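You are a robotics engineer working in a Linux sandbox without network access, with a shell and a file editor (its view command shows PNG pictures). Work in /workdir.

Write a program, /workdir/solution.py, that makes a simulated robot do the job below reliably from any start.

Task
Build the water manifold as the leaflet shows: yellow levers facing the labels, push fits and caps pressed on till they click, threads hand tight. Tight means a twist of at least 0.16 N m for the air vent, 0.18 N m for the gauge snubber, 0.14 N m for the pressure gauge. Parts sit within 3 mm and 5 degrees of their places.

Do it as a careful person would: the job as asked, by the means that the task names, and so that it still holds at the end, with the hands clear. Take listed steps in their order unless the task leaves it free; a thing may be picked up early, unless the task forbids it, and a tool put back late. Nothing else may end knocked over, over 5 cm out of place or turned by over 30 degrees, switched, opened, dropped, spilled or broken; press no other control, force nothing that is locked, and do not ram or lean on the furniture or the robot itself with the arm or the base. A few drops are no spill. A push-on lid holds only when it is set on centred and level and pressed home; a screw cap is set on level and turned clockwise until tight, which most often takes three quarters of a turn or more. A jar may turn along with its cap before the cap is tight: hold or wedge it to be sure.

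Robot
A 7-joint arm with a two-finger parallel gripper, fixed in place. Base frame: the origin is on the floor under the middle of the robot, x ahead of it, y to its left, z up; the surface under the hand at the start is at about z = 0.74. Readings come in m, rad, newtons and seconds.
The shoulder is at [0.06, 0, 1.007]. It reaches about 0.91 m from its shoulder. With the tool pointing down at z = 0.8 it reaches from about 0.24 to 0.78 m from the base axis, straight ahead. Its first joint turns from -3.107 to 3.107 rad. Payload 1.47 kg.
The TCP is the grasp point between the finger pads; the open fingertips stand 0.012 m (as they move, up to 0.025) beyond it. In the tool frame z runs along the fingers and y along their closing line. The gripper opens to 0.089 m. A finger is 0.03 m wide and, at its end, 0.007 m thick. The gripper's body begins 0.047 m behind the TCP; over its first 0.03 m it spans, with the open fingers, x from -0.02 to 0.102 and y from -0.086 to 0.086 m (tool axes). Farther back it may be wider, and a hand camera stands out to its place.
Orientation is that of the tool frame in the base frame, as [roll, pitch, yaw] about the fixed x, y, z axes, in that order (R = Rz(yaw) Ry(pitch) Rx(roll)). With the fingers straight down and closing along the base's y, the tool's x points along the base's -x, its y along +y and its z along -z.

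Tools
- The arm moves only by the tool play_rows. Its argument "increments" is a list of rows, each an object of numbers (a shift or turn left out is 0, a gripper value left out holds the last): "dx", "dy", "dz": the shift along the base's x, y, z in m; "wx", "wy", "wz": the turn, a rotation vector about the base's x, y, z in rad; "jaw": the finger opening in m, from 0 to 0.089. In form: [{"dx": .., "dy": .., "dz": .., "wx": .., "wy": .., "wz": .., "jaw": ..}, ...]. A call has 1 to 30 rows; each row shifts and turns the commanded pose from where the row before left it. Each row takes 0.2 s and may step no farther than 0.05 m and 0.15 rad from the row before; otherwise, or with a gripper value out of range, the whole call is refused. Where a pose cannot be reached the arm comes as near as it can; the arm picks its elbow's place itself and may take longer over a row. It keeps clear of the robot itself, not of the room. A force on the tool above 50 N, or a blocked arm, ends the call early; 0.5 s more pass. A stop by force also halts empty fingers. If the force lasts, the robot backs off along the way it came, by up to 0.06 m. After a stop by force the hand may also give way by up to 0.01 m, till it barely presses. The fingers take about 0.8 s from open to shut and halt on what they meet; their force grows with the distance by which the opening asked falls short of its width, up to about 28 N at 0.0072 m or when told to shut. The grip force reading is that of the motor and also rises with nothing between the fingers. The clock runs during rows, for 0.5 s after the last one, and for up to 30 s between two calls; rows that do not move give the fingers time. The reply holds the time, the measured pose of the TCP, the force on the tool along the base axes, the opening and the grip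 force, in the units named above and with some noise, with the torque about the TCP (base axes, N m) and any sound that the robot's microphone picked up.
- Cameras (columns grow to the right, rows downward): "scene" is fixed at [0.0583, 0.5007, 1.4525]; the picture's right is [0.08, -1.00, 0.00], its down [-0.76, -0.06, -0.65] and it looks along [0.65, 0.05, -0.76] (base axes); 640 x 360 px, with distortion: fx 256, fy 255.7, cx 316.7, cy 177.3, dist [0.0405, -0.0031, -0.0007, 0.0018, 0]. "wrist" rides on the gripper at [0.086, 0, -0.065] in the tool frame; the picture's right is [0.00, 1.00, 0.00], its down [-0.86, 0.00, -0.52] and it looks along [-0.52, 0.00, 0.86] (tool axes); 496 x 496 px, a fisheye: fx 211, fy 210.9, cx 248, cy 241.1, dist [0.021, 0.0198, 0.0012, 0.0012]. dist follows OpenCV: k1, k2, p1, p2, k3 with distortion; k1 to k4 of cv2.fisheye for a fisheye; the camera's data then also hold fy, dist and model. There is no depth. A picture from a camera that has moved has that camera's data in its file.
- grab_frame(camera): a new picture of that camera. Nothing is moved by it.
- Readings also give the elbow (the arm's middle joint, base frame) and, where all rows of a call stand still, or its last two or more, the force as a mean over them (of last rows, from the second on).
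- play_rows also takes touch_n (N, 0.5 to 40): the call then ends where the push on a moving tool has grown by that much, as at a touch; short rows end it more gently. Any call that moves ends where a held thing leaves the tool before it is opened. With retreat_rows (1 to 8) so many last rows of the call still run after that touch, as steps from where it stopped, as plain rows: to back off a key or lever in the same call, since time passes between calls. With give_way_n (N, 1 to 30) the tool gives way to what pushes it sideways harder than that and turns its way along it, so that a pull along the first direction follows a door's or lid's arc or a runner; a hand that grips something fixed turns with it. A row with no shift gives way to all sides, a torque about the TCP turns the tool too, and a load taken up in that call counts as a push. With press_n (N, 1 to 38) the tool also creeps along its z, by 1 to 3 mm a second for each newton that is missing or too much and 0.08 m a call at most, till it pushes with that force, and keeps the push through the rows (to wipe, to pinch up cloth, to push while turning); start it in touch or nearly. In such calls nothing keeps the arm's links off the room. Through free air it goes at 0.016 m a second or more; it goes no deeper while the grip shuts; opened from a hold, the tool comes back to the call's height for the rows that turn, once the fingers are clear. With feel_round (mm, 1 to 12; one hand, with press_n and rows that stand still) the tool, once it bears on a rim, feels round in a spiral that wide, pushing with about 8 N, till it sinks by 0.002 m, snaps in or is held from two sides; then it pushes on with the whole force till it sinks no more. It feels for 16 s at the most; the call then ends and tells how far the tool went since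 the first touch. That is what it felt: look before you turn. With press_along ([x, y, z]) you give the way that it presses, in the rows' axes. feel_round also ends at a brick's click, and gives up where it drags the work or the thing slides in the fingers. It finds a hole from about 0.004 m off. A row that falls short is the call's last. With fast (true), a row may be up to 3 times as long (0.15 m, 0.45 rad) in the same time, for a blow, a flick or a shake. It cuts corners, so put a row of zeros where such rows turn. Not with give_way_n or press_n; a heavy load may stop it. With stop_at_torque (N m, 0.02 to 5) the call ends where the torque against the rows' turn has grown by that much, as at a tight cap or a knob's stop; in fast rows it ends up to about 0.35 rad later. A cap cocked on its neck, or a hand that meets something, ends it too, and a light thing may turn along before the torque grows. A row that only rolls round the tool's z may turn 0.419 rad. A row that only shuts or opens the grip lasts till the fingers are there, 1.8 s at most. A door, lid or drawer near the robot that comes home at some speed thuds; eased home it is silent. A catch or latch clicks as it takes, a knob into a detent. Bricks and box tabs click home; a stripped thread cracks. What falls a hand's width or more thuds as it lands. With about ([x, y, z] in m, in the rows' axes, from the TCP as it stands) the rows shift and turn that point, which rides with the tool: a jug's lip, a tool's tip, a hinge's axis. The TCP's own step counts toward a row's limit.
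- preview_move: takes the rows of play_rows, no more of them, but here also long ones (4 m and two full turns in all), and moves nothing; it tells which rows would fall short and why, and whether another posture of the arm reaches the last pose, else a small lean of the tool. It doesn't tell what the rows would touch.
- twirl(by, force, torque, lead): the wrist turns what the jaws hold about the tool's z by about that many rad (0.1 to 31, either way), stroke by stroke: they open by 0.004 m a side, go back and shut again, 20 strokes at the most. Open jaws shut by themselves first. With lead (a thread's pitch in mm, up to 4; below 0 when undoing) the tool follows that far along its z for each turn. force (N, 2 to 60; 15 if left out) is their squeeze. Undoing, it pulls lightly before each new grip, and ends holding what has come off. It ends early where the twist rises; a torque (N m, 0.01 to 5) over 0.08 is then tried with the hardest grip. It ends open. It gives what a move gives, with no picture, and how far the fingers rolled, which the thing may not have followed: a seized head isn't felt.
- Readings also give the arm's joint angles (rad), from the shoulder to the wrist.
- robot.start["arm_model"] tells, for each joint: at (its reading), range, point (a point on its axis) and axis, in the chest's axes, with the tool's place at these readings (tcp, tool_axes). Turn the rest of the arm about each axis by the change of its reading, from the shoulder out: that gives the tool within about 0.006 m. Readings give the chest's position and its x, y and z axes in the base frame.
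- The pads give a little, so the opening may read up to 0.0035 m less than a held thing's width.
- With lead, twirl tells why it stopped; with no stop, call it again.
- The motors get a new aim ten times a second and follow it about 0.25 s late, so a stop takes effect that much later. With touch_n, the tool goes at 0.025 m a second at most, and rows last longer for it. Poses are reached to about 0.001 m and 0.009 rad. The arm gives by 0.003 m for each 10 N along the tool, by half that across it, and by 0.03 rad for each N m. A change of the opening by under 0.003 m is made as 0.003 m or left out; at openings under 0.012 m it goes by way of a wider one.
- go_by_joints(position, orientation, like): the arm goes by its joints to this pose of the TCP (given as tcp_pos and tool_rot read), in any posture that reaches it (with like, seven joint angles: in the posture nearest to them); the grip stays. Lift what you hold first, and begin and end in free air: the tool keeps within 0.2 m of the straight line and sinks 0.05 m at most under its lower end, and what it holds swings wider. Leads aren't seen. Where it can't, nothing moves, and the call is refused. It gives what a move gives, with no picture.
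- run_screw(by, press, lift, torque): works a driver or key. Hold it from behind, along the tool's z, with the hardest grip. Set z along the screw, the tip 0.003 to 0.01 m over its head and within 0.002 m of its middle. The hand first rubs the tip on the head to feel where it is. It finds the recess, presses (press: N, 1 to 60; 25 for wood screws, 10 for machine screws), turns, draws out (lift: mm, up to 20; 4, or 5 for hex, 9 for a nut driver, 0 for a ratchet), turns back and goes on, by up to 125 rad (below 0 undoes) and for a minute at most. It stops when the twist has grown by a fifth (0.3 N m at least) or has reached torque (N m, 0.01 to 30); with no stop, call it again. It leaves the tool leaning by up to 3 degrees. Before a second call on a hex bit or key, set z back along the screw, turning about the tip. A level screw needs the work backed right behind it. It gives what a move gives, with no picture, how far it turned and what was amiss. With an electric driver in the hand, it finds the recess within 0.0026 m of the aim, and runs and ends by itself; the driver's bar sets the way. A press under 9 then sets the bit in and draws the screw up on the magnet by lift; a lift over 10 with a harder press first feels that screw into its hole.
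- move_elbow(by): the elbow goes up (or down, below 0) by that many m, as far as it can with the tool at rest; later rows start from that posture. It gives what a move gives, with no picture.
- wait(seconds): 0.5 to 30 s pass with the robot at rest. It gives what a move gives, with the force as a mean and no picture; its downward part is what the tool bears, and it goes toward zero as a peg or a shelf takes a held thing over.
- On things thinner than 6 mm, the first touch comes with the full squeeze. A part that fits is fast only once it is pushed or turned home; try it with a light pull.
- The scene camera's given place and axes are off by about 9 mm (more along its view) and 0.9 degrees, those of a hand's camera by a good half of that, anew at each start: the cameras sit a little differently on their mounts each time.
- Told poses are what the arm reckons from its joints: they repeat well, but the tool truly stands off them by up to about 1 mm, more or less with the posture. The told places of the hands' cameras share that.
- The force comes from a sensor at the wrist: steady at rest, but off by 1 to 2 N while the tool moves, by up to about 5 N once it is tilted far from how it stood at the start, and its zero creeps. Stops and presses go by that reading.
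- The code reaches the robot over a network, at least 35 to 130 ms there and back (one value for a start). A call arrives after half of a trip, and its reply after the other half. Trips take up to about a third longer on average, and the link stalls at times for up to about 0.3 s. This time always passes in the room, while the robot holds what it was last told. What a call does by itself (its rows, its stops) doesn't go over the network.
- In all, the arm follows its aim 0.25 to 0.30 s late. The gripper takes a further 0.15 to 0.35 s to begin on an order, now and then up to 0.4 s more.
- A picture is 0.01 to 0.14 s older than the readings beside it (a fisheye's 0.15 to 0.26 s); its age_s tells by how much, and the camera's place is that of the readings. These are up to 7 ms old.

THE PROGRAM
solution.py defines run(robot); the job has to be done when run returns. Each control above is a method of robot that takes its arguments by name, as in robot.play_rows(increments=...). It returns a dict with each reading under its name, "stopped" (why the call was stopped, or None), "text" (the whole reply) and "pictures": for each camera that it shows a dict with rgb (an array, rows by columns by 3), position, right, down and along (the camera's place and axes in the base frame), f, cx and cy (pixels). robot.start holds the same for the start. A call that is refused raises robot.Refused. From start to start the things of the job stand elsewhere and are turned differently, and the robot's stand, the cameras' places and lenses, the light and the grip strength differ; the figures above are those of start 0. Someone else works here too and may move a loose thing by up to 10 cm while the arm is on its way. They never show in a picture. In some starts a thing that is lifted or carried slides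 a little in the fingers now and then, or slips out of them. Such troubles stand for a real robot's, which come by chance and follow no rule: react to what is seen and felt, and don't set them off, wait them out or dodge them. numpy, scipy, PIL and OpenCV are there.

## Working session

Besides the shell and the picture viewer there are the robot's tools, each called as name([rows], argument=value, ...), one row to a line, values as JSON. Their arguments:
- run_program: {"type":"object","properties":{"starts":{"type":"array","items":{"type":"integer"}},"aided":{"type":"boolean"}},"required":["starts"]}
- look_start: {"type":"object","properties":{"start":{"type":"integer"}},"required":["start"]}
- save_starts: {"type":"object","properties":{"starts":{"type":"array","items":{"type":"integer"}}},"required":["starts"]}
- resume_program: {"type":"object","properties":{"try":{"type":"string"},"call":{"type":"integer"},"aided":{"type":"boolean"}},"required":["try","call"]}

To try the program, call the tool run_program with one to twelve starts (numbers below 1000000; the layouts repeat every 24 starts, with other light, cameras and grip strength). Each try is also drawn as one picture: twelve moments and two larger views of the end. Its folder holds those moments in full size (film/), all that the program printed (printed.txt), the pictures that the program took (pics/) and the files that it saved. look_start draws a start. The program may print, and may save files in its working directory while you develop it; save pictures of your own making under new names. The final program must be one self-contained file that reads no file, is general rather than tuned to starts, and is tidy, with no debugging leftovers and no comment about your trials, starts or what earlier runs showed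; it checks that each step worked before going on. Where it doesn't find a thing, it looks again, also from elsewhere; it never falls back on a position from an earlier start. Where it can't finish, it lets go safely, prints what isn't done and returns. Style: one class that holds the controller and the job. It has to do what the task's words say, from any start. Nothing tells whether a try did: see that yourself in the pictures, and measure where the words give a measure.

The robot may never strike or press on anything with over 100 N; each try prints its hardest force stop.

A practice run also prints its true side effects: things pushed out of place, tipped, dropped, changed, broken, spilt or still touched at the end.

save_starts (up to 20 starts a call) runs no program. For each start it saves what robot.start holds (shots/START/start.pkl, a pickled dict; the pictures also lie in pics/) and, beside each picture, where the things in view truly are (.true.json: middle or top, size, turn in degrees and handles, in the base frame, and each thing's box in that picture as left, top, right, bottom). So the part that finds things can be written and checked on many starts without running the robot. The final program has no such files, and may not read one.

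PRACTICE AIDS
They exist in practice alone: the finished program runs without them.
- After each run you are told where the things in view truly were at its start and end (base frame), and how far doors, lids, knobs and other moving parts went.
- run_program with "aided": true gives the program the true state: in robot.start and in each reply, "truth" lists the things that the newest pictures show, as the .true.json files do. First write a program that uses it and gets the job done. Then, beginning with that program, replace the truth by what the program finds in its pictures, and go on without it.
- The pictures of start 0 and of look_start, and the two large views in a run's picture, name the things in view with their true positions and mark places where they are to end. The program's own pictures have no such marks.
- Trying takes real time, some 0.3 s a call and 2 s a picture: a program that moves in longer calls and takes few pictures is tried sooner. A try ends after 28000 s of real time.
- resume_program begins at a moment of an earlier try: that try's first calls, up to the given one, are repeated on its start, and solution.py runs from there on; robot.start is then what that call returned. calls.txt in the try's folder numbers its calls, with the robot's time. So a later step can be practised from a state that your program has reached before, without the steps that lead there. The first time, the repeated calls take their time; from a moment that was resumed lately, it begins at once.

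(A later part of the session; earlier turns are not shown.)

```bash
cd /workdir; cat src/e_move.py src/i_job.py
```

```text
    # ---- Moving ----

    def measured(self):
        return np.array(self.reply["tcp_pos"]), Rotation.from_euler("xyz", self.reply["tool_rot"]).as_matrix()

    def load(self):
        """The force on the tool since it was last tared."""
        return np.array(self.reply["ft_force"]) - self.tare

    def note(self, reply):
        self.reply = reply
        self.clicked |= any(line.startswith("heard") and ("snap" in line or "click" in line)
                            for line in reply["text"].splitlines())
        if self.held and self.jaw == 0 and reply["finger_gap"] < self.held.grip.least - 5 * MM:
            name, self.held = self.held.part.name, None
            raise Trouble(f"the {name} isn't between the fingers")

    def play(self, steps, jaw=None, **options):
        """Run through steps, each a pose or a finger gap; return whether a touch or a twist ended them."""
        for first in range(0, len(steps), 30):
            rows, start, (pos, rot) = [], self.pos, (self.pos, self.rot)
            for step in steps[first:first + 30]:
                if np.isscalar(step):
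                    rows.append({"jaw": float(step)})
                    continue
                shift, twist = np.round(step[0] - pos, 4), np.round(rotation_vector(step[1] @ rot.T), 4)
                pos, rot = pos + shift, rotation(twist) @ rot
                rows.append(dict(zip(("dx", "dy", "dz", "wx", "wy", "wz"), map(float, [*shift, *twist]))))
            if jaw is not None and first == 0:
                rows[0]["jaw"] = float(jaw)
            self.reply = self.robot.play_rows(increments=rows, **options)
            self.pos, self.rot, self.jaw = pos, rot, [self.jaw, *(row["jaw"] for row in rows if "jaw" in row)][-1]
            stopped, text = self.reply["stopped"], self.reply["text"]
            if stopped and "row's line" in text:
                way = unit(pos - start)
                self.pos = start + way * (way @ (self.measured()[0] - start))
            elif stopped or "now the measured" in text or "out of reach" in text:
                self.pos, self.rot = self.measured()
            self.note(self.reply)
            if stopped and not options:
                raise Trouble(f"the arm was stopped: {stopped}")
            if stopped or "out of reach" in text:
                return bool(stopped)
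        return False

    def line(self, pos, rot=None, step=0.04):
        """The poses on the straight way from the commanded pose to another."""
        twist = np.zeros(3) if rot is None else rotation_vector(rot @ self.rot.T)
        count = int(max(np.linalg.norm(pos - self.pos) / step, np.linalg.norm(twist) / 0.13)) + 1
        return [(self.pos + share * (pos - self.pos), rotation(share * twist) @ self.rot)
                for share in np.arange(1, count + 1) / count]

    def shift(self, by, **options):
        return self.play(self.line(self.pos + by), **options)

    def settle(self, pos, offset=np.zeros(3)):
        """Bring a point of the tool exactly over a place."""
        for _ in range(4):
            tcp, rot = self.measured()
            error = (pos - tcp - rot @ offset) * [1, 1, 0]
            if np.linalg.norm(error) < 0.55 * MM:
                break
            self.shift(0.7 * error)

    def postures(self, pos, rot):
        """Joint angles with the elbow up for tool poses, and whether each pose is in easy reach."""
        arm, azimuth = self.arm, self.polar(pos)[1]
        angles = np.tile([0, 0.3, 0, 1.5, 0, 1.2, 0], (len(pos), 1))
        angles[:, 0], angles[:, 6] = azimuth, wrap(azimuth - hand_heading(rot))
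        for _ in range(20):
            frame, origin, points, axes = np.eye(3)[None], np.zeros((len(pos), 3)), [], []
            for point, axis, angle in zip(arm.points, arm.axes, (angles - arm.at).T):
                points.append(origin + frame @ point)
                frame = frame @ rotation(np.outer(angle, axis))
                origin = points[-1] - frame @ point
                axes.append(frame @ axis)
            tcp, axes = origin + frame @ arm.tcp, np.array(axes)
            error = np.c_[pos - tcp, 0.3 * rotation_vector(rot @ (frame @ arm.rot).transpose(0, 2, 1))]
            slopes = np.dstack([np.cross(axes, tcp - np.array(points)), 0.3 * axes]).transpose(1, 0, 2)
            slopes[:, 2] = 0
            change = slopes @ np.linalg.solve(slopes.transpose(0, 2, 1) @ slopes + 3e-4 * np.eye(6), error[..., None])
            angles = np.clip(angles + np.clip(change[..., 0], -0.4, 0.4), *arm.limits.T)
        return angles, (np.linalg.norm(error, axis=1) < 0.5 * MM) & (self.polar(pos)[0] > 0.2)

    def in_reach(self, pos, rot):
        """Whether tool poses are in easy reach, and those some way above them."""
        return self.postures(np.vstack([pos, pos + 0.07 * UP]), np.vstack([rot, rot]))[1].reshape(2, -1).all(0)

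    def polar(self, pos):
        """The distance and direction of places from the shoulder, seen from above."""
        x, y, _ = (pos - self.shoulder).T
        return np.hypot(x, y), np.arctan2(y, x)

    def obstacles(self, *others):
        """The posts of all that stands on the bench, leaving out some parts."""
        parts = [part for part in self.loose + self.fitted if not any(part is other for other in others)]
        return np.vstack([self.fixtures, self.clutter, *map(posts_of, parts)])

    def clear_height(self, pos, rot, jaw):
        """The lowest height of the TCP at which the hand, and what it holds, passes over everything."""
        if self.held:
            width = self.held.grip.width
            points = np.vstack([hand_points(width, width),
                                self.held.offset + part_points(self.held.part.name) @ self.held.twist.T])
        else:
            points = hand_points(jaw, jaw)
        points = pos + points @ rot.T
        return pos[2] + max(lift_needed(points, self.obstacles()), self.origin[2] + 0.072 - points[:, 2].min())

    def route(self, pos, rot, jaw, hub=None):
        """Poses that rise, swing over the obstacles and come down at a goal, if need be by way of a hub's radius."""
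        def describe(pos, rot):
            radius, azimuth = self.polar(pos)
            heading = hand_heading(rot)
            return np.r_[radius, azimuth, wrap(heading - azimuth), rotation_vector(turn(-heading) @ rot @ hand(0.0, 0.0).T)]

        def pose(radius, azimuth, heading, *tilt):
            return (self.shoulder + radius * turn(azimuth)[:, 0],
                    turn(azimuth + heading) @ rotation(np.array(tilt)) @ hand(0.0, 0.0))

        stops = [describe(self.pos, self.rot), describe(pos, rot)]
        if abs(stops[0][2]) > 2.5 and stops[0][2] * self.reply["joint angles"][6] > 0:
            stops[0][2] -= np.copysign(2 * np.pi, stops[0][2])
        stops[1:1] = [np.r_[hub, stop[1:]] for stop in stops if hub]
        poses = []
        for start, end in itertools.pairwise(stops):
            change = end - start
            count = int(max(np.hypot(change[0], change[1] * max(start[0], end[0])) / 0.036,
                            np.linalg.norm([change[1] + change[2], *change[3:]]) / 0.135)) + 1
            poses += [pose(*(start + change * k / count)) for k in range(bool(poses), count + 1)]
        needed = np.array([self.clear_height(*pose, jaw) for pose in poses])
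        needed = np.max([needed, np.r_[needed[1:], pos[2]], np.r_[self.pos[2], needed[:-1]]], 0)
        heights = np.minimum(np.maximum.accumulate(needed), np.maximum.accumulate(needed[::-1])[::-1])
        order = np.arange(len(poses))
        heights = (heights - 0.03 * abs(order[:, None] - order)).max(1)

        def upright(pos, rot, start, end):
            return [(np.r_[pos[:2], z], rot) for z in np.linspace(start, end, int(abs(end - start) / 0.04) + 2)[1:]]

        return (upright(self.pos, self.rot, self.pos[2], heights[0])
                + [(np.r_[place[:2], z], way) for (place, way), z in zip(poses, heights)]
                + [(np.r_[pos[:2], heights[-1]], rot)] + upright(pos, rot, heights[-1], pos[2]))

    def travel(self, pos, rot, jaw=None):
        """Go to a pose over all obstacles; the fingers take a new gap once they are up."""
        for attempt in range(3):
            if attempt or abs(self.reply["joint angles"][2]) > (1.6 if self.held else 1.15):
                self.straighten()
            for hub in (None, 0.5):
                poses = self.route(pos, rot, self.jaw if jaw is None else max(jaw, self.jaw), hub)
                reached = self.postures(*map(np.array, zip(*poses)))[1]
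                if reached[np.argmax(reached):].all():
                    break
            if jaw is not None and jaw != self.jaw:
                risen = next((k for k, (a, b) in enumerate(itertools.pairwise(poses)) if b[0][2] < a[0][2] + 1e-6), -1)
                if poses[risen][0][2] > self.pos[2] + 2 * MM:
                    self.play(poses[:risen + 1])
                    if np.linalg.norm(self.pos - poses[risen][0]) > 4 * MM:
                        continue
                poses = poses[risen + 1:]
            self.play(poses, jaw)
            for allowed in (2 * MM, 2 * MM, 4 * MM):
                tcp, tool = self.measured()
                miss = max(np.linalg.norm(tcp - pos), 0.14 * np.linalg.norm(rotation_vector(tool @ rot.T)))
                if miss < allowed:
                    return
                self.pos, self.rot = tcp, tool
                if miss < 0.015:
                    self.play(self.line(pos, rot))
        raise Trouble("the arm doesn't get to its goal")

    def straighten(self):
        """Rise high above the bench, and bring the arm back to its elbow-up posture."""
        azimuth = self.polar(self.pos)[1]
        for radius in (0.45, 0.55, 0.38):
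            pos, rot = self.shoulder + radius * turn(azimuth)[:, 0] + 0.07 * UP, hand(azimuth, 0.0)
            self.play(self.route(pos, rot, self.jaw))
            if self.pos[2] < pos[2] - 0.03:
                self.play(self.route(np.r_[pos[:2], self.clear_height(pos, rot, self.jaw)], rot, self.jaw))
                continue
            with contextlib.suppress(self.robot.Refused):
                self.note(self.robot.go_by_joints(
                    position=pos.tolist(), orientation=Rotation.from_matrix(rot).as_euler("xyz").tolist(),
                    like=self.postures(pos[None], rot[None])[0][0].tolist()))
                self.pos, self.rot = self.measured()
                return

    def ease(self):
        """Take the load off the tool."""
        self.play(self.line(*self.measured()))
        for _ in range(4):
            if np.linalg.norm(self.load()) < 4:
                break
            self.shift(MM * self.load() * [0.15, 0.15, 0.5])

    def let_go(self):
        width, self.held = self.reply["finger_gap"], None
        self.play([min(WIDE, width + SLACK)])

    # ---- Handling parts ----

    def in_hand(self):
        """The held part, placed by the tool's measured pose."""
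        tcp, rot = self.measured()
        part = self.held.part
        part.pos, part.rot = tcp + rot @ self.held.offset, rot @ self.held.twist
        return part

    def hold(self, part, grip):
        """Note how a part sits between the closed fingers."""
        tcp, rot = self.measured()
        offset, twist = (part.pos - tcp) @ rot, rot.T @ part.rot
        offset[1] = -(twist @ grip.centre)[1]
        self.held = Record(part=part, grip=grip, offset=offset, twist=twist)

    def tool_for(self, pos, rot):
        """The tool's pose that gives the held part a pose."""
        tool = rot @ self.held.twist.T
        return pos - tool @ self.held.offset, tool

    def hover(self, pos, rot):
        self.travel(np.r_[pos[:2], max(pos[2] + 0.05, self.clear_height(pos, rot, WIDE))], rot, WIDE)

    def unmoved(self, part, views, slack):
        """Whether some views show a part where it is thought to be."""
        twin = Record(**vars(part))
        if self.locate(twin, views, 6 * MM) < SURE:
            return False
        self.face(twin, views)
        return (np.linalg.norm(twin.pos - part.pos) < slack
                and abs(wrap(heading_of(twin.rot) - heading_of(part.rot))) < (8 if part.name == "valve" else 1.5) * DEG)

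    def grasp(self, part, grip, rot):
        """From above a part, go down and close the fingers on it."""
        pos, gap = tcp_at(part, grip, rot), grip.width + SLACK
        above = np.r_[pos[:2], min(self.pos[2], self.clear_height(pos, rot, gap) - 0.01)]
        self.play(self.line(above, rot) + [gap], gap)
        self.settle(pos)
        if self.shift((pos[2] - self.measured()[0][2]) * UP, touch_n=5) and self.measured()[0][2] > pos[2] + 3 * MM:
            raise Trouble(f"the hand met something on its way to the {part.name}")
        self.play([0.0])
        if abs(self.reply["finger_gap"] - grip.width) > 3.5 * MM:
            raise Trouble(f"the fingers didn't get the {part.name}")
        self.hold(part, grip)

    def pick(self, way):
        """Make sure that a part is still there, in doubt from several sides, and take it."""
        part, rot = way.part, hand(way.heading, way.grip.lean)
        self.hover(tcp_at(part, way.grip, rot), rot)
        if not self.unmoved(part, [self.look()], 2.5 * MM):
            if not self.unmoved(part, self.look_round(part.pos + KINDS[part.name].height * UP), 1.5 * MM):
                raise Trouble(f"the {part.name} isn't where it was")
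            self.hover(tcp_at(part, way.grip, rot), rot)
        self.grasp(part, way.grip, rot)
        self.loose = [other for other in self.loose if other is not part]
        self.held.origin = Record(**vars(part))
        self.play(self.line(self.pos + 0.028 * UP, step=0.01))

    def check_hold(self):
        """See how the part sits in the fingers now; it may have slid or turned."""
        self.look()
        self.tare = np.array(self.reply["ft_force"])

    def lower(self, height):
        """Lower the held part till it touches or its foot is at a height; return how far above that it is."""
        self.shift((height - self.in_hand().pos[2]) * UP, touch_n=4)
        return self.in_hand().pos[2] - height

    def bring(self, pos, rot, height):
        """Carry the held part to some height above a place, lower it gently and line it up just above that place."""
        self.travel(*self.tool_for(pos + height * UP, rot))
        self.check_hold()
        self.play(self.line(*self.tool_for(pos + height * UP, rot)))
        if self.lower(pos[2] + 4 * MM) > 2 * MM:
            self.shift(4 * MM * UP)
        self.settle(pos, self.held.offset)

    def put_down(self, spot):
        """Stand the held part on the bench or in its rack."""
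        if foot := KINDS[self.held.part.name].foot:
            self.enter(np.r_[spot.pos[:2], self.origin[2] + RACK_TOP], spot.rot, RACK_TOP - foot)
        else:
            self.bring(spot.pos, spot.rot, 0.066)
        if self.lower(spot.pos[2] - 10 * MM) > 25 * MM:
            self.clutter = np.vstack([self.clutter, [*spot.pos[:2], 0.02, self.in_hand().pos[2]]])
            raise Trouble("the spot isn't free")
        self.ease()
        part = self.in_hand()
        part.pos[2], part.rot = spot.pos[2], turn(heading_of(part.rot))
        self.let_go()
        self.loose.append(part)

    # ---- Fitting ----

    def press(self, depth, force=PUSH):
        """Push straight down in steps, till a click, the force, or depth is passed; then ease off."""
        start = self.measured()[0]
        for _ in range(25):
            load, moved = self.load(), self.measured()[0] - start
            if self.clicked or load[2] > force or moved[2] < -depth:
                break
            aside = np.clip(0.3 * MM * load[:2] - 0.3 * moved[:2], -2 * MM, 2 * MM)
            self.shift(np.r_[aside, -MM * np.clip((force + 3 - load[2]) / 3, 1.5, 4)])
        self.ease()

    def enter(self, mouth, rot, depth):
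        """Start the held part into or onto a mouth; where it lands on the rim, lift it and try close by."""
        self.bring(mouth, rot, 0.03)
        self.clicked, level, heights = False, self.measured()[0][2], {}
        for _ in PROBES:
            rim, best = max([mouth[2], *heights.values()]), min(heights, key=heights.get, default=None)
            probe = best if heights and heights[best] < rim - BITE else PROBES[len(heights)]
            if heights:
                self.shift((level - self.measured()[0][2]) * UP)
                self.settle(mouth + turn(hand_heading(self.rot)) @ [*probe, 0], self.held.offset)
            left = self.lower(mouth[2] - depth)
            if left > depth - BITE - MM:
                self.press(left, 7)
            heights[probe] = self.in_hand().pos[2]
            if self.clicked or heights[probe] < rim - BITE:
                return
            level = max(level, self.measured()[0][2] + 3 * MM)
        raise Trouble(f"the {self.held.part.name} doesn't go on")

    def press_from_above(self, seat, rise):
        """Push a part home with the fingertips on its top; it stands rise above its home."""
        top = self.seated(seat).pos + (KINDS[seat.name].height + rise) * UP
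        gap = {"valve": 14 * MM, "label bar": 22 * MM}.get(seat.name, 0.0)
        posts = self.obstacles(self.fitted[-1])
        posts = posts[np.linalg.norm(posts[:, :2] - top[:2], axis=1) > 0.01]
        for lean, heading in itertools.product(np.array([25, 38, 12]) * DEG, np.array([90, 75, 105, 60, 120]) * DEG):
            rot = hand(self.yaw + heading, lean)
            pos = top - rot @ [-14 * MM, 0, fingertip(gap)]
            if self.has_room(pos, rot, gap, posts):
                break
        else:
            raise Trouble(f"the top of the {seat.name} is out of reach")
        self.travel(pos + 0.012 * UP, rot, gap)
        self.settle(pos)
        self.tare, self.clicked = np.array(self.reply["ft_force"]), False
        touched = self.shift(-(0.018 + rise) * UP, touch_n=5)
        self.press(self.measured()[0][2] - pos[2] + rise + 8 * MM)
        self.shift(0.02 * UP)
        if not touched:
            raise Trouble(f"the {seat.name} can't be felt on its seat")

    def screw_on(self, seat, stroke):
        """Turn the held part clockwise, stroke by stroke, till it is hand tight."""
        def swing(start, end):
            angles = np.linspace(start, end, int(abs(end - start) / 0.13) + 2)[1:]
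            sinks = THREAD_LEAD * (done + np.maximum(angles, start)) / (2 * np.pi)
            return [(centre + turn(-angle) @ (pos - centre) - sink * UP, turn(-angle) @ rot)
                    for angle, sink in zip(angles, sinks)]

        centre, held, (pos, rot) = self.in_hand().pos, self.held, self.measured()
        idle, done, angle, patience, hard_steps = self.reply["wrist_torque"][2], 0.0, 0.0, 0, 0
        while done + angle < MOST_TURNS * 2 * np.pi:
            if angle > stroke - 2 * DEG:
                self.held = None
                self.play([held.grip.width + SLACK, *swing(angle, 0.0), 0.0])
                self.held, done, angle = held, done + angle, 0.0
            if patience:
                self.play(swing(angle, angle + 3 * DEG))
                angle, patience = angle + 3 * DEG, patience - 1
            else:
                patience = 6 * self.play(swing(angle, stroke), stop_at_torque=0.2)
                angle = wrap(hand_heading(rot) - hand_heading(self.rot))
            twist = self.reply["wrist_torque"][2] - idle
            hard_steps += twist > seat.twist + SPARE_TWIST / 2
            if twist > seat.twist + SPARE_TWIST or hard_steps > 8:
                self.ease()
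                return done + angle
            if twist > 0.16:
                patience = 4
        raise Trouble(f"the {seat.name} doesn't get tight")

    def take_hold(self, seat, part):
        """Grip a part that sits on its seat so that it can be turned there; return the way to do so."""
        others = self.obstacles(self.fitted[SEATS.index(seat)])
        way = self.plan(part, part if seat.twist else self.seated(seat), others, sweep=seat.twist > 0)
        if not way:
            raise Trouble(f"the {seat.name} is out of reach")
        rot = hand(way.heading + bool(seat.twist) * (heading_of(way.rot) - heading_of(part.rot)), way.grip.lean)
        self.hover(tcp_at(part, way.grip, rot), rot)
        self.tare = np.array(self.reply["ft_force"])
        self.grasp(part, way.grip, rot)
        return way

    def slide_on(self, way):
        """Lower the bar along the risers till the palm is just above them."""
        self.play(self.line(*self.tool_for(way.pos + 0.011 * UP, way.low_rot), step=0.005), touch_n=6)
        self.ease()

    def square_lever(self, seat):
        """See to it that the lever of the valve on a seat faces the labels."""
        for attempt in range(ATTEMPTS):
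            valve, home = self.see_seat(seat), self.seated(seat)
            if abs(wrap(heading_of(valve.rot) - self.yaw)) < (2.0 + 0.5 * attempt) * DEG:
                return
            valve.pos = home.pos
            self.take_hold(seat, valve)
            self.play(self.line(*self.tool_for(self.in_hand().pos, home.rot)))
            self.let_go()
        raise Trouble("a lever doesn't stay facing the labels")

    def see_seat(self, seat):
        """Look at a seat from the front, and lay its part's outline on what is there."""
        part = self.seated(seat)
        view = self.look_from(seat.along, -0.10, seat.home + KINDS[seat.name].height + 0.12, 0)
        for span in (12 * MM, 3 * MM):
            part.sureness = self.adjust(part, [view], [span * UP, 2 * MM * part.rot[:, 0]])
        if part.name == "label bar":
            part.sureness = self.label_likeness(part, view) ** 2
        else:
            part.sureness *= self.likeness(part, [view])
        if part.name == "valve":
            for span in (20 * DEG, 3 * DEG):
                self.adjust(part, [view], turns=[span * UP], lever=True)
        return part

    def inspect(self, seat):
        part = self.see_seat(seat)
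        if part.sureness < SURE:
            raise Trouble(f"the {seat.name} isn't to be seen on its seat")
        return part

    def install(self, seat, way):
        """Put the held part on its seat, and fasten it as far as the grip can."""
        self.enter(self.on_bench([seat.along, 0, seat.entry]), way.rot, min(seat.entry - seat.home, 0.022))
        if seat.twist:
            self.screw_on(seat, way.stroke)
        elif seat.name == "label bar":
            self.slide_on(way)
        else:
            self.press(self.in_hand().pos[2] - way.pos[2] + 9 * MM)
        self.fast = self.clicked or seat.twist > 0
        self.let_go()
        self.fitted.append(self.seated(seat, 0.01))

    def finish(self, seat):
        """Check the part that was last put on, and do what it still lacks."""
        part = self.inspect(seat)
        rise = max(0.0, part.pos[2] - self.seated(seat).pos[2])
        if seat.twist and not self.fast:
            self.screw_on(seat, self.take_hold(seat, part).stroke)
            self.let_go()
        elif not self.fast and (seat.name != "label bar" or rise > 2 * MM):
            self.press_from_above(seat, rise)
            if not self.clicked and self.inspect(seat).pos[2] > self.seated(seat).pos[2] + 2.5 * MM:
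                raise Trouble(f"the {seat.name} doesn't go home")
        self.fast = True
        self.fitted[-1] = self.seated(seat)
        if seat.name == "valve" or "riser" in seat.name:
            self.square_lever(next(other for other in SEATS if (other.name, other.along) == ("valve", seat.along)))

    # ---- The job ----

    def take_stock(self, views=()):
        """Look over the bench for the parts that are still to be fitted, from other places too if one is missing."""
        wanted, views = {name: len(self.open_seats(name)) for name in KINDS}, list(views)
        for aside, turned in ((0.0, 0), (0.04, -35)):
            views += [self.look_from(x + aside, y + aside, z, heading + turned * np.sign(heading or 1), lean)
                      for x, y, z, heading, lean in SURVEY[::-1 if turned else 1]]
            if not self.chart:
                self.calibrate(views)
                if self.fit_manifold(views) < SURE:
                    raise Trouble("the manifold's stubs aren't to be seen")
                self.map_bench(views)
            self.loose = self.find_parts(views, wanted)
            if len(self.loose) == sum(wanted.values()):
                break

    def get_clear(self):
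        """Stand down what is in the hand, or leave it where it is stuck, and lift the hand."""
        self.ease()
        if self.held and not self.shift(0.03 * UP, touch_n=12):
            self.put_down(self.held.origin if "riser" in self.held.part.name else self.plan_down())
        else:
            self.ease()
            self.let_go()
        self.shift(0.08 * UP, touch_n=15)

    def recover(self, step):
        """Get clear after a mishap; unless the step's part is on its seat, look at the bench anew."""
        self.fast &= len(self.fitted) > step
        self.get_clear()
        self.fitted[step:] = [self.seated(SEATS[step], 0.02)]
        try:
            self.inspect(SEATS[step])
        except Trouble:
            self.fitted.pop()
            self.take_stock()

    def fetch(self, seat):
        """Take a part for a seat, moving others aside first if need be; return the way to fit it."""
        for _ in range(8):
            way, fits = self.next_move(seat)
            self.pick(way)
            if fits:
                return way
            self.put_down(way)
        raise Trouble(f"no {seat.name} can be got at")

    def fit(self, step):
        seat = SEATS[step]
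        for attempt in range(ATTEMPTS):
            try:
                if attempt:
                    self.recover(step)
                if len(self.fitted) == step:
                    self.install(seat, self.fetch(seat))
                return self.finish(seat)
            except (Trouble, self.robot.Refused) as trouble:
                print(f"Trouble with the {seat.name}: {trouble}.")
        raise Trouble(f"the {seat.name} couldn't be fitted")

    def run(self):
        step = 0
        try:
            self.take_stock([self.find_manifold()])
            self.fixtures = np.vstack([self.manifold_posts(), self.rack_posts()])
            self.map_clutter()
            for step in range(len(SEATS)):
                self.fit(step)
            print("The manifold is built.")
        except (Trouble, self.robot.Refused) as trouble:
            print(f"Stopped: {trouble}. Not done: {', '.join(seat.name for seat in SEATS[step:])}.")
            self.get_clear()
        self.look_from(0, -0.16, 0.34, 0)


def run(robot):
    Fitter(robot).run()
```

```bash
cd /workdir; cat src/f_see.py src/g_parts.py
```

```text
    # ---- Cameras ----

    def look(self):
        self.note(self.robot.wait(seconds=0.5))
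        return self.make_view(self.robot.grab_frame(camera="wrist")["pictures"]["wrist"])

    def look_from(self, along, across, height, heading=0, lean=28):
        """Take a picture from about a place in the manifold's frame."""
        eye = self.on_bench([along, across, height])
        radius, azimuth = self.polar(eye)
        for share, other in itertools.product((0, 0.15, 0.3, 0.6, 1), (lean, 25, 38, 12, 0)):
            rot = hand(self.yaw + (90 + heading) * DEG, other * DEG)
            pos = eye + share * (0.55 - radius) * turn(azimuth)[:, 0] - rot @ CAMERA
            pos[2] = max(pos[2], self.clear_height(pos, rot, WIDE))
            if self.postures(pos[None], rot[None])[1][0]:
                break
        self.travel(pos, rot, WIDE)
        return self.look()

    def look_round(self, point):
        """Four close views of a point from different sides."""
        along, across, height = (point - self.origin) @ turn(self.yaw)
        return [self.look_from(along + x, across + y, height + 0.15, heading, lean) for x, y, heading, lean
                in ((-0.11, -0.01, -25, 20), (0.0, 0.09, 0, 0), (0.11, -0.01, 25, 20), (0.0, -0.11, 0, 25))]

    def make_view(self, picture):
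        rows, columns = np.indices(picture["rgb"].shape[:2])
        clear = np.ones(rows.shape, bool)
        if picture["model"] == "fisheye":
            aside = abs(columns - picture["cx"])
            clear = (np.hypot(aside, rows - picture["cy"]) < 232) & (rows < 365) & ((rows < 272) | (aside < 50))
        view = Record(lens=picture, eye=np.array(picture["position"]), mask=clear.astype(np.float32),
                      axes=np.array([picture["right"], picture["down"], picture["along"]]),
                      tones=tones(picture["rgb"]), edges=edge_tensor(picture["rgb"]))
        view.told = view.eye, view.axes
        if picture["model"] == "fisheye":
            view.eye, view.axes = self.remounted(view, self.mount)
        return view

    @staticmethod
    def remounted(view, mount):
        """A wrist view's eye and axes, given the error of the camera's mount."""
        eye, axes = view.told
        return eye + mount[:3] @ axes, rotation(mount[3:]) @ axes

    def bench_grid(self, step, height=0.0, area=BENCH):
        """A level grid of points over the bench, with its rows along the manifold."""
        along, across = np.meshgrid(np.arange(*area[:2], step), np.arange(*area[2:], step))
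        return self.on_bench(np.dstack([along, across, np.full_like(along, height)]))

    def on_bench(self, points):
        """From the manifold's frame to the base frame."""
        return self.origin + np.asarray(points) @ turn(self.yaw).T

    def match_views(self, views):
        """Spots of the bench seen in two views: both views' numbers and both pixels."""
        step, patch, slack = 1.1 * MM, 8, 12
        grid = self.bench_grid(step, 3 * MM)
        flats = []
        for view in views:
            pixels = project(view, grid)
            flat = sample(view.tones[..., 0], pixels)
            clear = (sample(view.mask, pixels) > 0.99) & (np.linalg.norm(grid - view.eye, axis=2) < 0.42)
            clear = cv2.erode(clear.astype(np.uint8), np.ones((2 * (patch + slack) + 1,) * 2), borderValue=0)
            flats.append((blur(flat, 0.7) - blur(flat, 5), clear))
        matches = []
        for (i, (first, clear_i)), (j, (second, clear_j)) in itertools.combinations(enumerate(flats), 2):
            corners = cv2.goodFeaturesToTrack(first, 150, 0.002, 9, mask=clear_i & clear_j, blockSize=7)
            for x, y in [] if corners is None else corners[:, 0].astype(int):
                a, b = patch, patch + slack
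                offset = peak_offset(cv2.matchTemplate(second[y - b:y + b + 1, x - b:x + b + 1],
                                                       first[y - a:y + a + 1, x - a:x + a + 1], cv2.TM_CCOEFF_NORMED))
                if offset is not None:
                    twin = grid[y, x] + turn(self.yaw)[:, :2] @ offset * step
                    matches.append([i, j, *project(views[i], grid[y, x]), *project(views[j], twin)])
        return np.array(matches).reshape(-1, 6)

    def calibrate(self, views):
        """Find how the wrist camera truly sits: rays to the same spot have to meet, most of them on the bench."""
        def misfit(mount, softness, weight):
            eyes, axes = map(np.array, zip(*(self.remounted(view, mount) for view in views)))
            a, b = np.einsum("ni,nij->nj", rays[0], axes[first]), np.einsum("ni,nij->nj", rays[1], axes[second])
            normal, base = np.cross(a, b), eyes[second] - eyes[first]
            size = np.linalg.norm(normal, axis=1)
            s, t = ((np.cross(base, ray) * normal).sum(1) / size**2 for ray in (b, a))
            apart, height = (base * normal).sum(1) / size, eyes[first, 2] + a[:, 2] * s - self.origin[2]
            miss = np.r_[apart, weight * height * size] / np.tile(np.hypot(s, t), 2) * views[0].lens["f"] / softness
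            return np.r_[np.sign(miss) * np.sqrt(np.log1p(miss**2)), mount / np.repeat([0.005, 0.01], 3)]

        for weight in (0.0, 0.5):
            matches = self.match_views(views)
            if len(matches) < 100:
                raise Trouble("the views of the bench don't match")
            first, second = matches[:, :2].T.astype(int)
            rays = [fisheye_rays(views[0].lens, matches[:, k:k + 2]) for k in (2, 4)]
            for softness in (1.5, 0.5):
                self.mount = least_squares(misfit, self.mount, args=(softness, weight), x_scale=MM, max_nfev=12).x
            for view in views:
                view.eye, view.axes = self.remounted(view, self.mount)

    # ---- Finding the manifold ----

    def spot_manifold(self, view):
        """Roughly place the manifold by its copper pipe and its red and blue clamps."""
        step = 5 * MM
        x, y = np.meshgrid(*[np.arange(-1.0, 1.0, step)] * 2)
        grid = np.dstack([x + self.shoulder[0], y + self.shoulder[1], np.full_like(x, self.origin[2] + 0.042)])
        pixels = project(view, grid)
        colour = sample(view.tones[..., 1:] - np.median(view.tones[view.mask > 0], 0)[1:], pixels)
        in_reach = (abs(np.hypot(x, y) - 0.62) < 0.27) & (sample(view.mask, pixels) > 0.99)
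        in_reach &= unit(grid - view.eye) @ view.axes[2] > 0.45
        offsets = np.dstack(np.meshgrid(*[np.arange(-37, 38) * step] * 2))
        best = (0.0, None, None)
        for yaw in np.arange(0, 360, 5) * DEG:
            facing = in_reach & (abs(wrap(yaw + np.pi / 2 - np.arctan2(y, x))) < 70 * DEG)
            if not facing.any():
                continue
            along, across = np.moveaxis(offsets @ turn(yaw)[:2, :2], -1, 0)
            pattern = np.zeros((*along.shape, 2), np.float32)
            pattern[(abs(across) < 0.014) & (abs(along) < 0.17)] = 0.35, -0.25
            for middle, tint in CLAMPS:
                pattern[(abs(along - middle) < 0.007) & (abs(across) < 0.017)] = tint
            window = ((abs(across) < 0.035) & (abs(along) < 0.175)).astype(np.float32)
            pattern = blur(pattern, 0.8)
            pattern = (pattern - pattern[window > 0].mean(0)) * window[..., None]
            match = sum(cv2.filter2D(colour[..., k], -1, pattern[..., k]) for k in (0, 1))
            spread = (cv2.filter2D((colour**2).sum(2), -1, window)
                      - (cv2.filter2D(colour, -1, window) ** 2).sum(2) / window.sum())
            score = facing * match / np.linalg.norm(pattern) / np.sqrt(spread + 0.002 * window.sum())
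            if score.max() > best[0]:
                best = score.max(), grid.reshape(-1, 3)[score.argmax(), :2], yaw
        return best

    def fit_manifold(self, views):
        """Place the manifold exactly by the outlines of its stubs and ports."""
        def moves(points):
            axes = turn(self.yaw)
            return span * axes[:, 0], span * axes[:, 1], span * np.cross(UP, points - self.origin) / COLD_PORT

        for span in (8 * MM, 3 * MM, 1 * MM):
            sights = []
            for along, drums in [(u, STUB) for u in STUBS] + [(u, PORT) for u in (HOT_PORT, COLD_PORT)]:
                foot = self.on_bench([along, 0, 0])
                for view in sorted(views, key=lambda v: np.linalg.norm(v.eye - foot))[:6]:
                    points, tangents = drum_outline(drums, view.eye - foot)
                    sights.append((view, points + foot, tangents))
            shares, strength = fit_outline(sights, moves, 2)
            along, across, twist = span * shares
            self.origin, self.yaw = self.on_bench([along, across, 0]), self.yaw + twist / COLD_PORT
        return strength

    def find_manifold(self):
        """Find the manifold from above, first where the scene camera suggests, and return that view."""
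        guesses = [self.spot_manifold(self.make_view(self.robot.start["pictures"]["scene"]))[1:]]
        guesses += [(self.shoulder[:2] + 0.6 * turn(azimuth)[:2, 0], azimuth - np.pi / 2)
                    for azimuth in np.array([45, 0, 90, -45, -90]) * DEG]
        for place, yaw in guesses:
            if place is not None:
                self.origin[:2], self.yaw = place, yaw
                view = self.look_from(0, -0.08, 0.42, 0)
                score, place, yaw = self.spot_manifold(view)
                if score > 0.58:
                    self.origin[:2], self.yaw = place, yaw
                    return view
        raise Trouble("the manifold isn't to be seen")

    def manifold_posts(self):
        posts = [(x, 0, 14.5 * MM, 52 * MM) for x in np.linspace(-0.175, 0.175, 36)]
        posts += [(x, y, 7 * MM, 55 * MM) for x, _ in CLAMPS for y in MM * np.array([-11, 0, 11, 18])]
        posts += [(x, y, 8 * MM, 12 * MM) for x in np.linspace(-0.193, 0.193, 33) for y in (-0.031, 0.031)]
        posts += [(x, y, 8 * MM, 12 * MM) for x in (-0.193, 0.193) for y in (-0.016, 0, 0.016)]
        posts += [(x, 0, *STUB[1, ::2]) for x in STUBS] + [(x, 0, *PORT[1, ::2]) for x in (HOT_PORT, COLD_PORT)]
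        posts = np.array(posts)
        x, y, top = self.on_bench(posts[:, [0, 1, 3]]).T
        return np.c_[x, y, posts[:, 2], top]

    def rack_posts(self):
        """The rack, by the row of risers that stand in it."""
        feet = np.array([part.pos[:2] for part in self.loose if "riser" in part.name])
        if len(feet) < 2:
            return np.zeros((0, 4))
        middle = feet.mean(0)
        way = np.linalg.svd(feet - middle)[2][0]
        ends = (feet - middle) @ way
        return np.array([[*(middle + way * x + way[::-1] * [y, -y]), 9 * MM, self.origin[2] + RACK_TOP]
                         for x in np.linspace(ends.min() - 0.018, ends.max() + 0.018, 22) for y in (-0.012, 0.012)])

    # ---- Finding the parts ----

    @staticmethod
    def glance(view, grid):
        """The pixels of a grid of points in a view, and which of them it sees from well above."""
        pixels = project(view, grid)
        return pixels, (sample(view.mask, pixels) > 0.99) & (unit(view.eye - grid)[..., 2] > 0.6)

    def tints_at(self, views, grid):
        """The tints that most of the views show at a grid of points."""
        pixels, valid = zip(*(self.glance(view, grid) for view in views))
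        return median_where(np.array([sample(v.tones, p) for v, p in zip(views, pixels)]), np.array(valid)) - self.wood

    def slants_at(self, views, grid):
        """The mean direction of the edges that the views show at a level grid, as a doubled angle's vector."""
        total, count = 0.0, 0.5
        for view in views:
            pixels, valid = self.glance(view, grid)
            xx, xy, yy = np.moveaxis(edge_tensor(sample(view.lens["rgb"], pixels)), -1, 0)
            total, count = total + np.array([xx - yy, xy]) * valid / (xx + yy + 0.001), count + valid
        return (total / count).astype(np.float32)

    def map_bench(self, views):
        """Find the wood's tint, the bench's extent and what covers it."""
        self.wood = 0.0
        self.wood = np.median(self.tints_at(views, self.bench_grid(0.01, area=(-0.3, 0.3, -0.28, 0.06))), (0, 1))
        tints = blur(self.tints_at(views, self.bench_grid(CELL, 5 * MM)), 0.7)
        bare = ((abs(tints[..., 1]) < 0.1) & (abs(tints[..., 2] + 0.05) < 0.15)).astype(np.uint8)
        bare = cv2.morphologyEx(bare, cv2.MORPH_OPEN, np.ones((5, 5)))
        _, labels, stats, _ = cv2.connectedComponentsWithStats(bare)
        bare = (labels == 1 + stats[1:, cv2.CC_STAT_AREA].argmax()).astype(np.uint8)
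        top = cv2.fillConvexPoly(np.zeros_like(bare), cv2.convexHull(cv2.findNonZero(bare)), 1)
        self.chart = Record(grey=tints[..., 2] > 0.1, inland=CELL * cv2.distanceTransform(top, cv2.DIST_L2, 5),
                            covered=CELL * cv2.distanceTransform(1 - bare, cv2.DIST_L2, 5),
                            views=views, tints=self.tints_at(views, self.bench_grid(CELL / 2, LEVEL)))

    def map_clutter(self):
        """Make posts of the leaflet and the other things on the bench that aren't part of the job."""
        grid = self.bench_grid(CELL)
        known = self.known_posts()
        apart = (np.linalg.norm(grid[..., None, :2] - known[:, :2], axis=-1) - known[:, 2]).min(-1) > 16 * MM
        clutter = (self.chart.grey & apart & (self.chart.inland > 10 * MM)).astype(np.uint8)
        clutter = cv2.morphologyEx(clutter, cv2.MORPH_CLOSE, np.ones((7, 7)))
        _, labels, stats, _ = cv2.connectedComponentsWithStats(clutter)
        clutter = (clutter > 0) & (stats[labels, cv2.CC_STAT_AREA] > (0.03 / CELL) ** 2)
        behind = (grid - self.origin) @ turn(self.yaw)[:, 1] > 0.04
        tops = np.clip(np.cumsum(clutter & behind, 0) * CELL / np.tan(LEAFLET_LEAN) + 0.02, 0.045, 0.28)
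        posts = np.dstack([grid[..., :2], np.full_like(tops, 2.5 * CELL), grid[..., 2] + tops])
        self.clutter = posts[::3, ::3][clutter[::3, ::3]]

    def likely_places(self, name, layers):
        """Where on the bench a kind's rim and tints show best, the likeliest first."""
        kind = KINDS[name]
        x, y = np.meshgrid(*[np.arange(-18, 19) * CELL / 2] * 2)
        radius = np.hypot(x, y) + 1e-9
        ring = np.exp(-((radius - kind.rim[0]) / (CELL / 2)) ** 2)
        score = np.maximum(0.02, sum(cv2.filter2D(slant, -1, ring / ring.sum() * weight / radius**2) for slant, weight
                                     in zip(layers(self.slants_at, kind.foot + kind.rim[1]), (x * x - y * y, 2 * x * y))))
        for inner, outer, height, tint in kind.tints:
            zone = (radius >= inner) & (radius <= outer)
            match = resemblance(layers(self.tints_at, kind.foot + height), tint)
            score *= abs(cv2.filter2D(match, -1, zone / zone.sum())) ** (1 / len(kind.tints))
        peaks = (score == cv2.dilate(score, np.ones((11, 11)))) & (cv2.resize(self.chart.covered, score.shape[::-1]) < 0.033)
        return self.bench_grid(CELL / 2, kind.foot)[peaks][np.argsort(-score[peaks])]

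    def likeness(self, part, views):
        """How well the tints at a part's place agree with its kind, from 0 to 1."""
        matches = []
        for inner, outer, height, tint in KINDS[part.name].tints:
            points = np.array([circle(radius, height, along, 16)[0] for radius in np.linspace(inner, outer, 3)
                               for along in (BAR_HOLES if part.name == "label bar" else [0.0])])
            points = part.pos + points @ part.rot.T
            matches.append(max(resemblance(self.tints_at([view], points), tint).mean() for view in views))
        return np.prod(matches) ** (1 / len(matches))

    def label_likeness(self, bar, view):
        """How well the bar's front shows two red labels and then three blue ones, from 0 to 1."""
        points = bar.pos + (LABEL + BAR_HOLES[:, None, None] * [1, 0, 0]) @ bar.rot.T
        tints = sample(view.tones, project(view, points)) - self.wood
        return np.median([np.quantile(resemblance(label, tint), 0.85)
                          for label, tint in zip(tints, (RED, RED, BLUE, BLUE, BLUE))])

    @staticmethod
    def nearest(views, part, count=5):
        """The views that show a part best."""
        views = [view for view in views if sample(view.mask, project(view, part.pos)[None, None])[0, 0] > 0.99]
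        return sorted(views, key=lambda view: np.linalg.norm(view.eye - part.pos))[:count]

    @staticmethod
    def adjust(part, views, shifts=(), turns=(), lever=False):
        """Lay a part's outline on the edges in the views, and return how strong they are there.

        shifts holds vectors as long as the part may move either way, turns holds rotation vectors.
        """
        pivot = middle_of(part)
        amounts, strength = fit_outline(
            [part_outline(part, view, lever) for view in views],
            lambda points: [*shifts, *(np.cross(axis, points - pivot) for axis in turns)])
        twist = rotation(amounts[len(shifts):] @ np.reshape(turns, (-1, 3)))
        part.pos = pivot + twist @ (part.pos - pivot) + amounts[:len(shifts)] @ np.reshape(shifts, (-1, 3))
        part.rot = twist @ part.rot
        return strength

    def face(self, part, views):
        """Turn a valve to where its yellow lever shows, and the bar to where its holes and labels show."""
        yaws, axis = np.arange(0, 360, 3) * DEG, part.rot[:, 2]
        base = part.rot if part.name == "valve" else np.eye(3)

        def tints(points):
            return self.tints_at(views, part.pos + np.array([MM * np.array(points) @ (base @ turn(yaw)).T for yaw in yaws]))

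        if part.name == "valve":
            lever = tints([(x, -20.5, z) for x in (-4, -2, 0, 2, 4) for z in (44, 50, 56)])
            yellowest = yaws[resemblance(lever, YELLOW).mean(1).argmax()]
            trials = [Record(name=part.name, pos=part.pos, rot=base @ turn(yellowest + k * 12 * DEG)) for k in range(-3, 4)]
            part.rot = max(trials, key=lambda trial: self.adjust(trial, views, turns=[7 * DEG * axis], lever=True)).rot
            self.adjust(part, views, turns=[3 * DEG * axis], lever=True)
        elif part.name == "label bar":
            holes = resemblance(tints([(x, y, 14) for x in BAR_HOLES / MM for y in (-4, 0, 4)]), HOLE)
            white = resemblance(tints([(x, y, 14) for x in (-75, -25, 25, 75) for y in (-8, 0, 8)]), WHITE)
            part.rot = turn(yaws[(holes.mean(1) * white.mean(1)).argmax()])
            self.adjust(part, views, turns=[3 * DEG * UP])
            yaws = heading_of(part.rot) + np.array([0, np.pi])
            labels = tints([(x, y, 14) for x in (-100, -50, 50, 100) for y in (-15, -14, -13, 13, 14, 15)])
            redness = labels[..., 1] - labels[..., 2]
            part.rot = turn(yaws[(redness[:, :12].sum(1) - redness[:, 12:].sum(1)).argmax()])

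    def locate(self, part, views, span):
        """Place a standing part exactly, within span of where it is thought to be; return how sure that is."""
        views = self.nearest(views, part)
        if not views:
            return 0.0
        turns = [span / 0.1 * UP] * (part.name == "label bar")
        strength = self.adjust(part, views, span * np.eye(3)[:2], turns)
        return strength * self.likeness(part, views)

    def layers_of(self, views):
        """A function that gives a measure of the views on the fine grid at any height."""
        return functools.cache(lambda measure, height: measure(views, self.bench_grid(CELL / 2, height)))

    def find_parts(self, views, wanted, layers):
        """The standing parts in the views, at most as many of each kind as are wanted."""
        candidates = []
        for name, count in wanted.items():
            for pos in self.likely_places(name, layers)[:7 if name == "label bar" else count + 3] if count else []:
                part = Record(name=name, pos=pos, rot=np.eye(3))
                if name == "label bar":
                    self.face(part, views)
                part.sureness = self.locate(part, views, 3 * MM)
                candidates.append(part)
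        parts = []
        for part in sorted(candidates, key=lambda candidate: -candidate.sureness):
            if (part.sureness > SURE and sum(other.name == part.name for other in parts) < wanted[part.name]
                    and (abs((part.pos - self.origin) @ turn(self.yaw))[:2] > PLATE).any()
                    and all(gap_between(posts_of(part), posts_of(other)) > -4 * MM for other in parts)):
                parts.append(part)
                if part.name == "valve":
                    self.face(part, self.nearest(views, part))
        return parts
```

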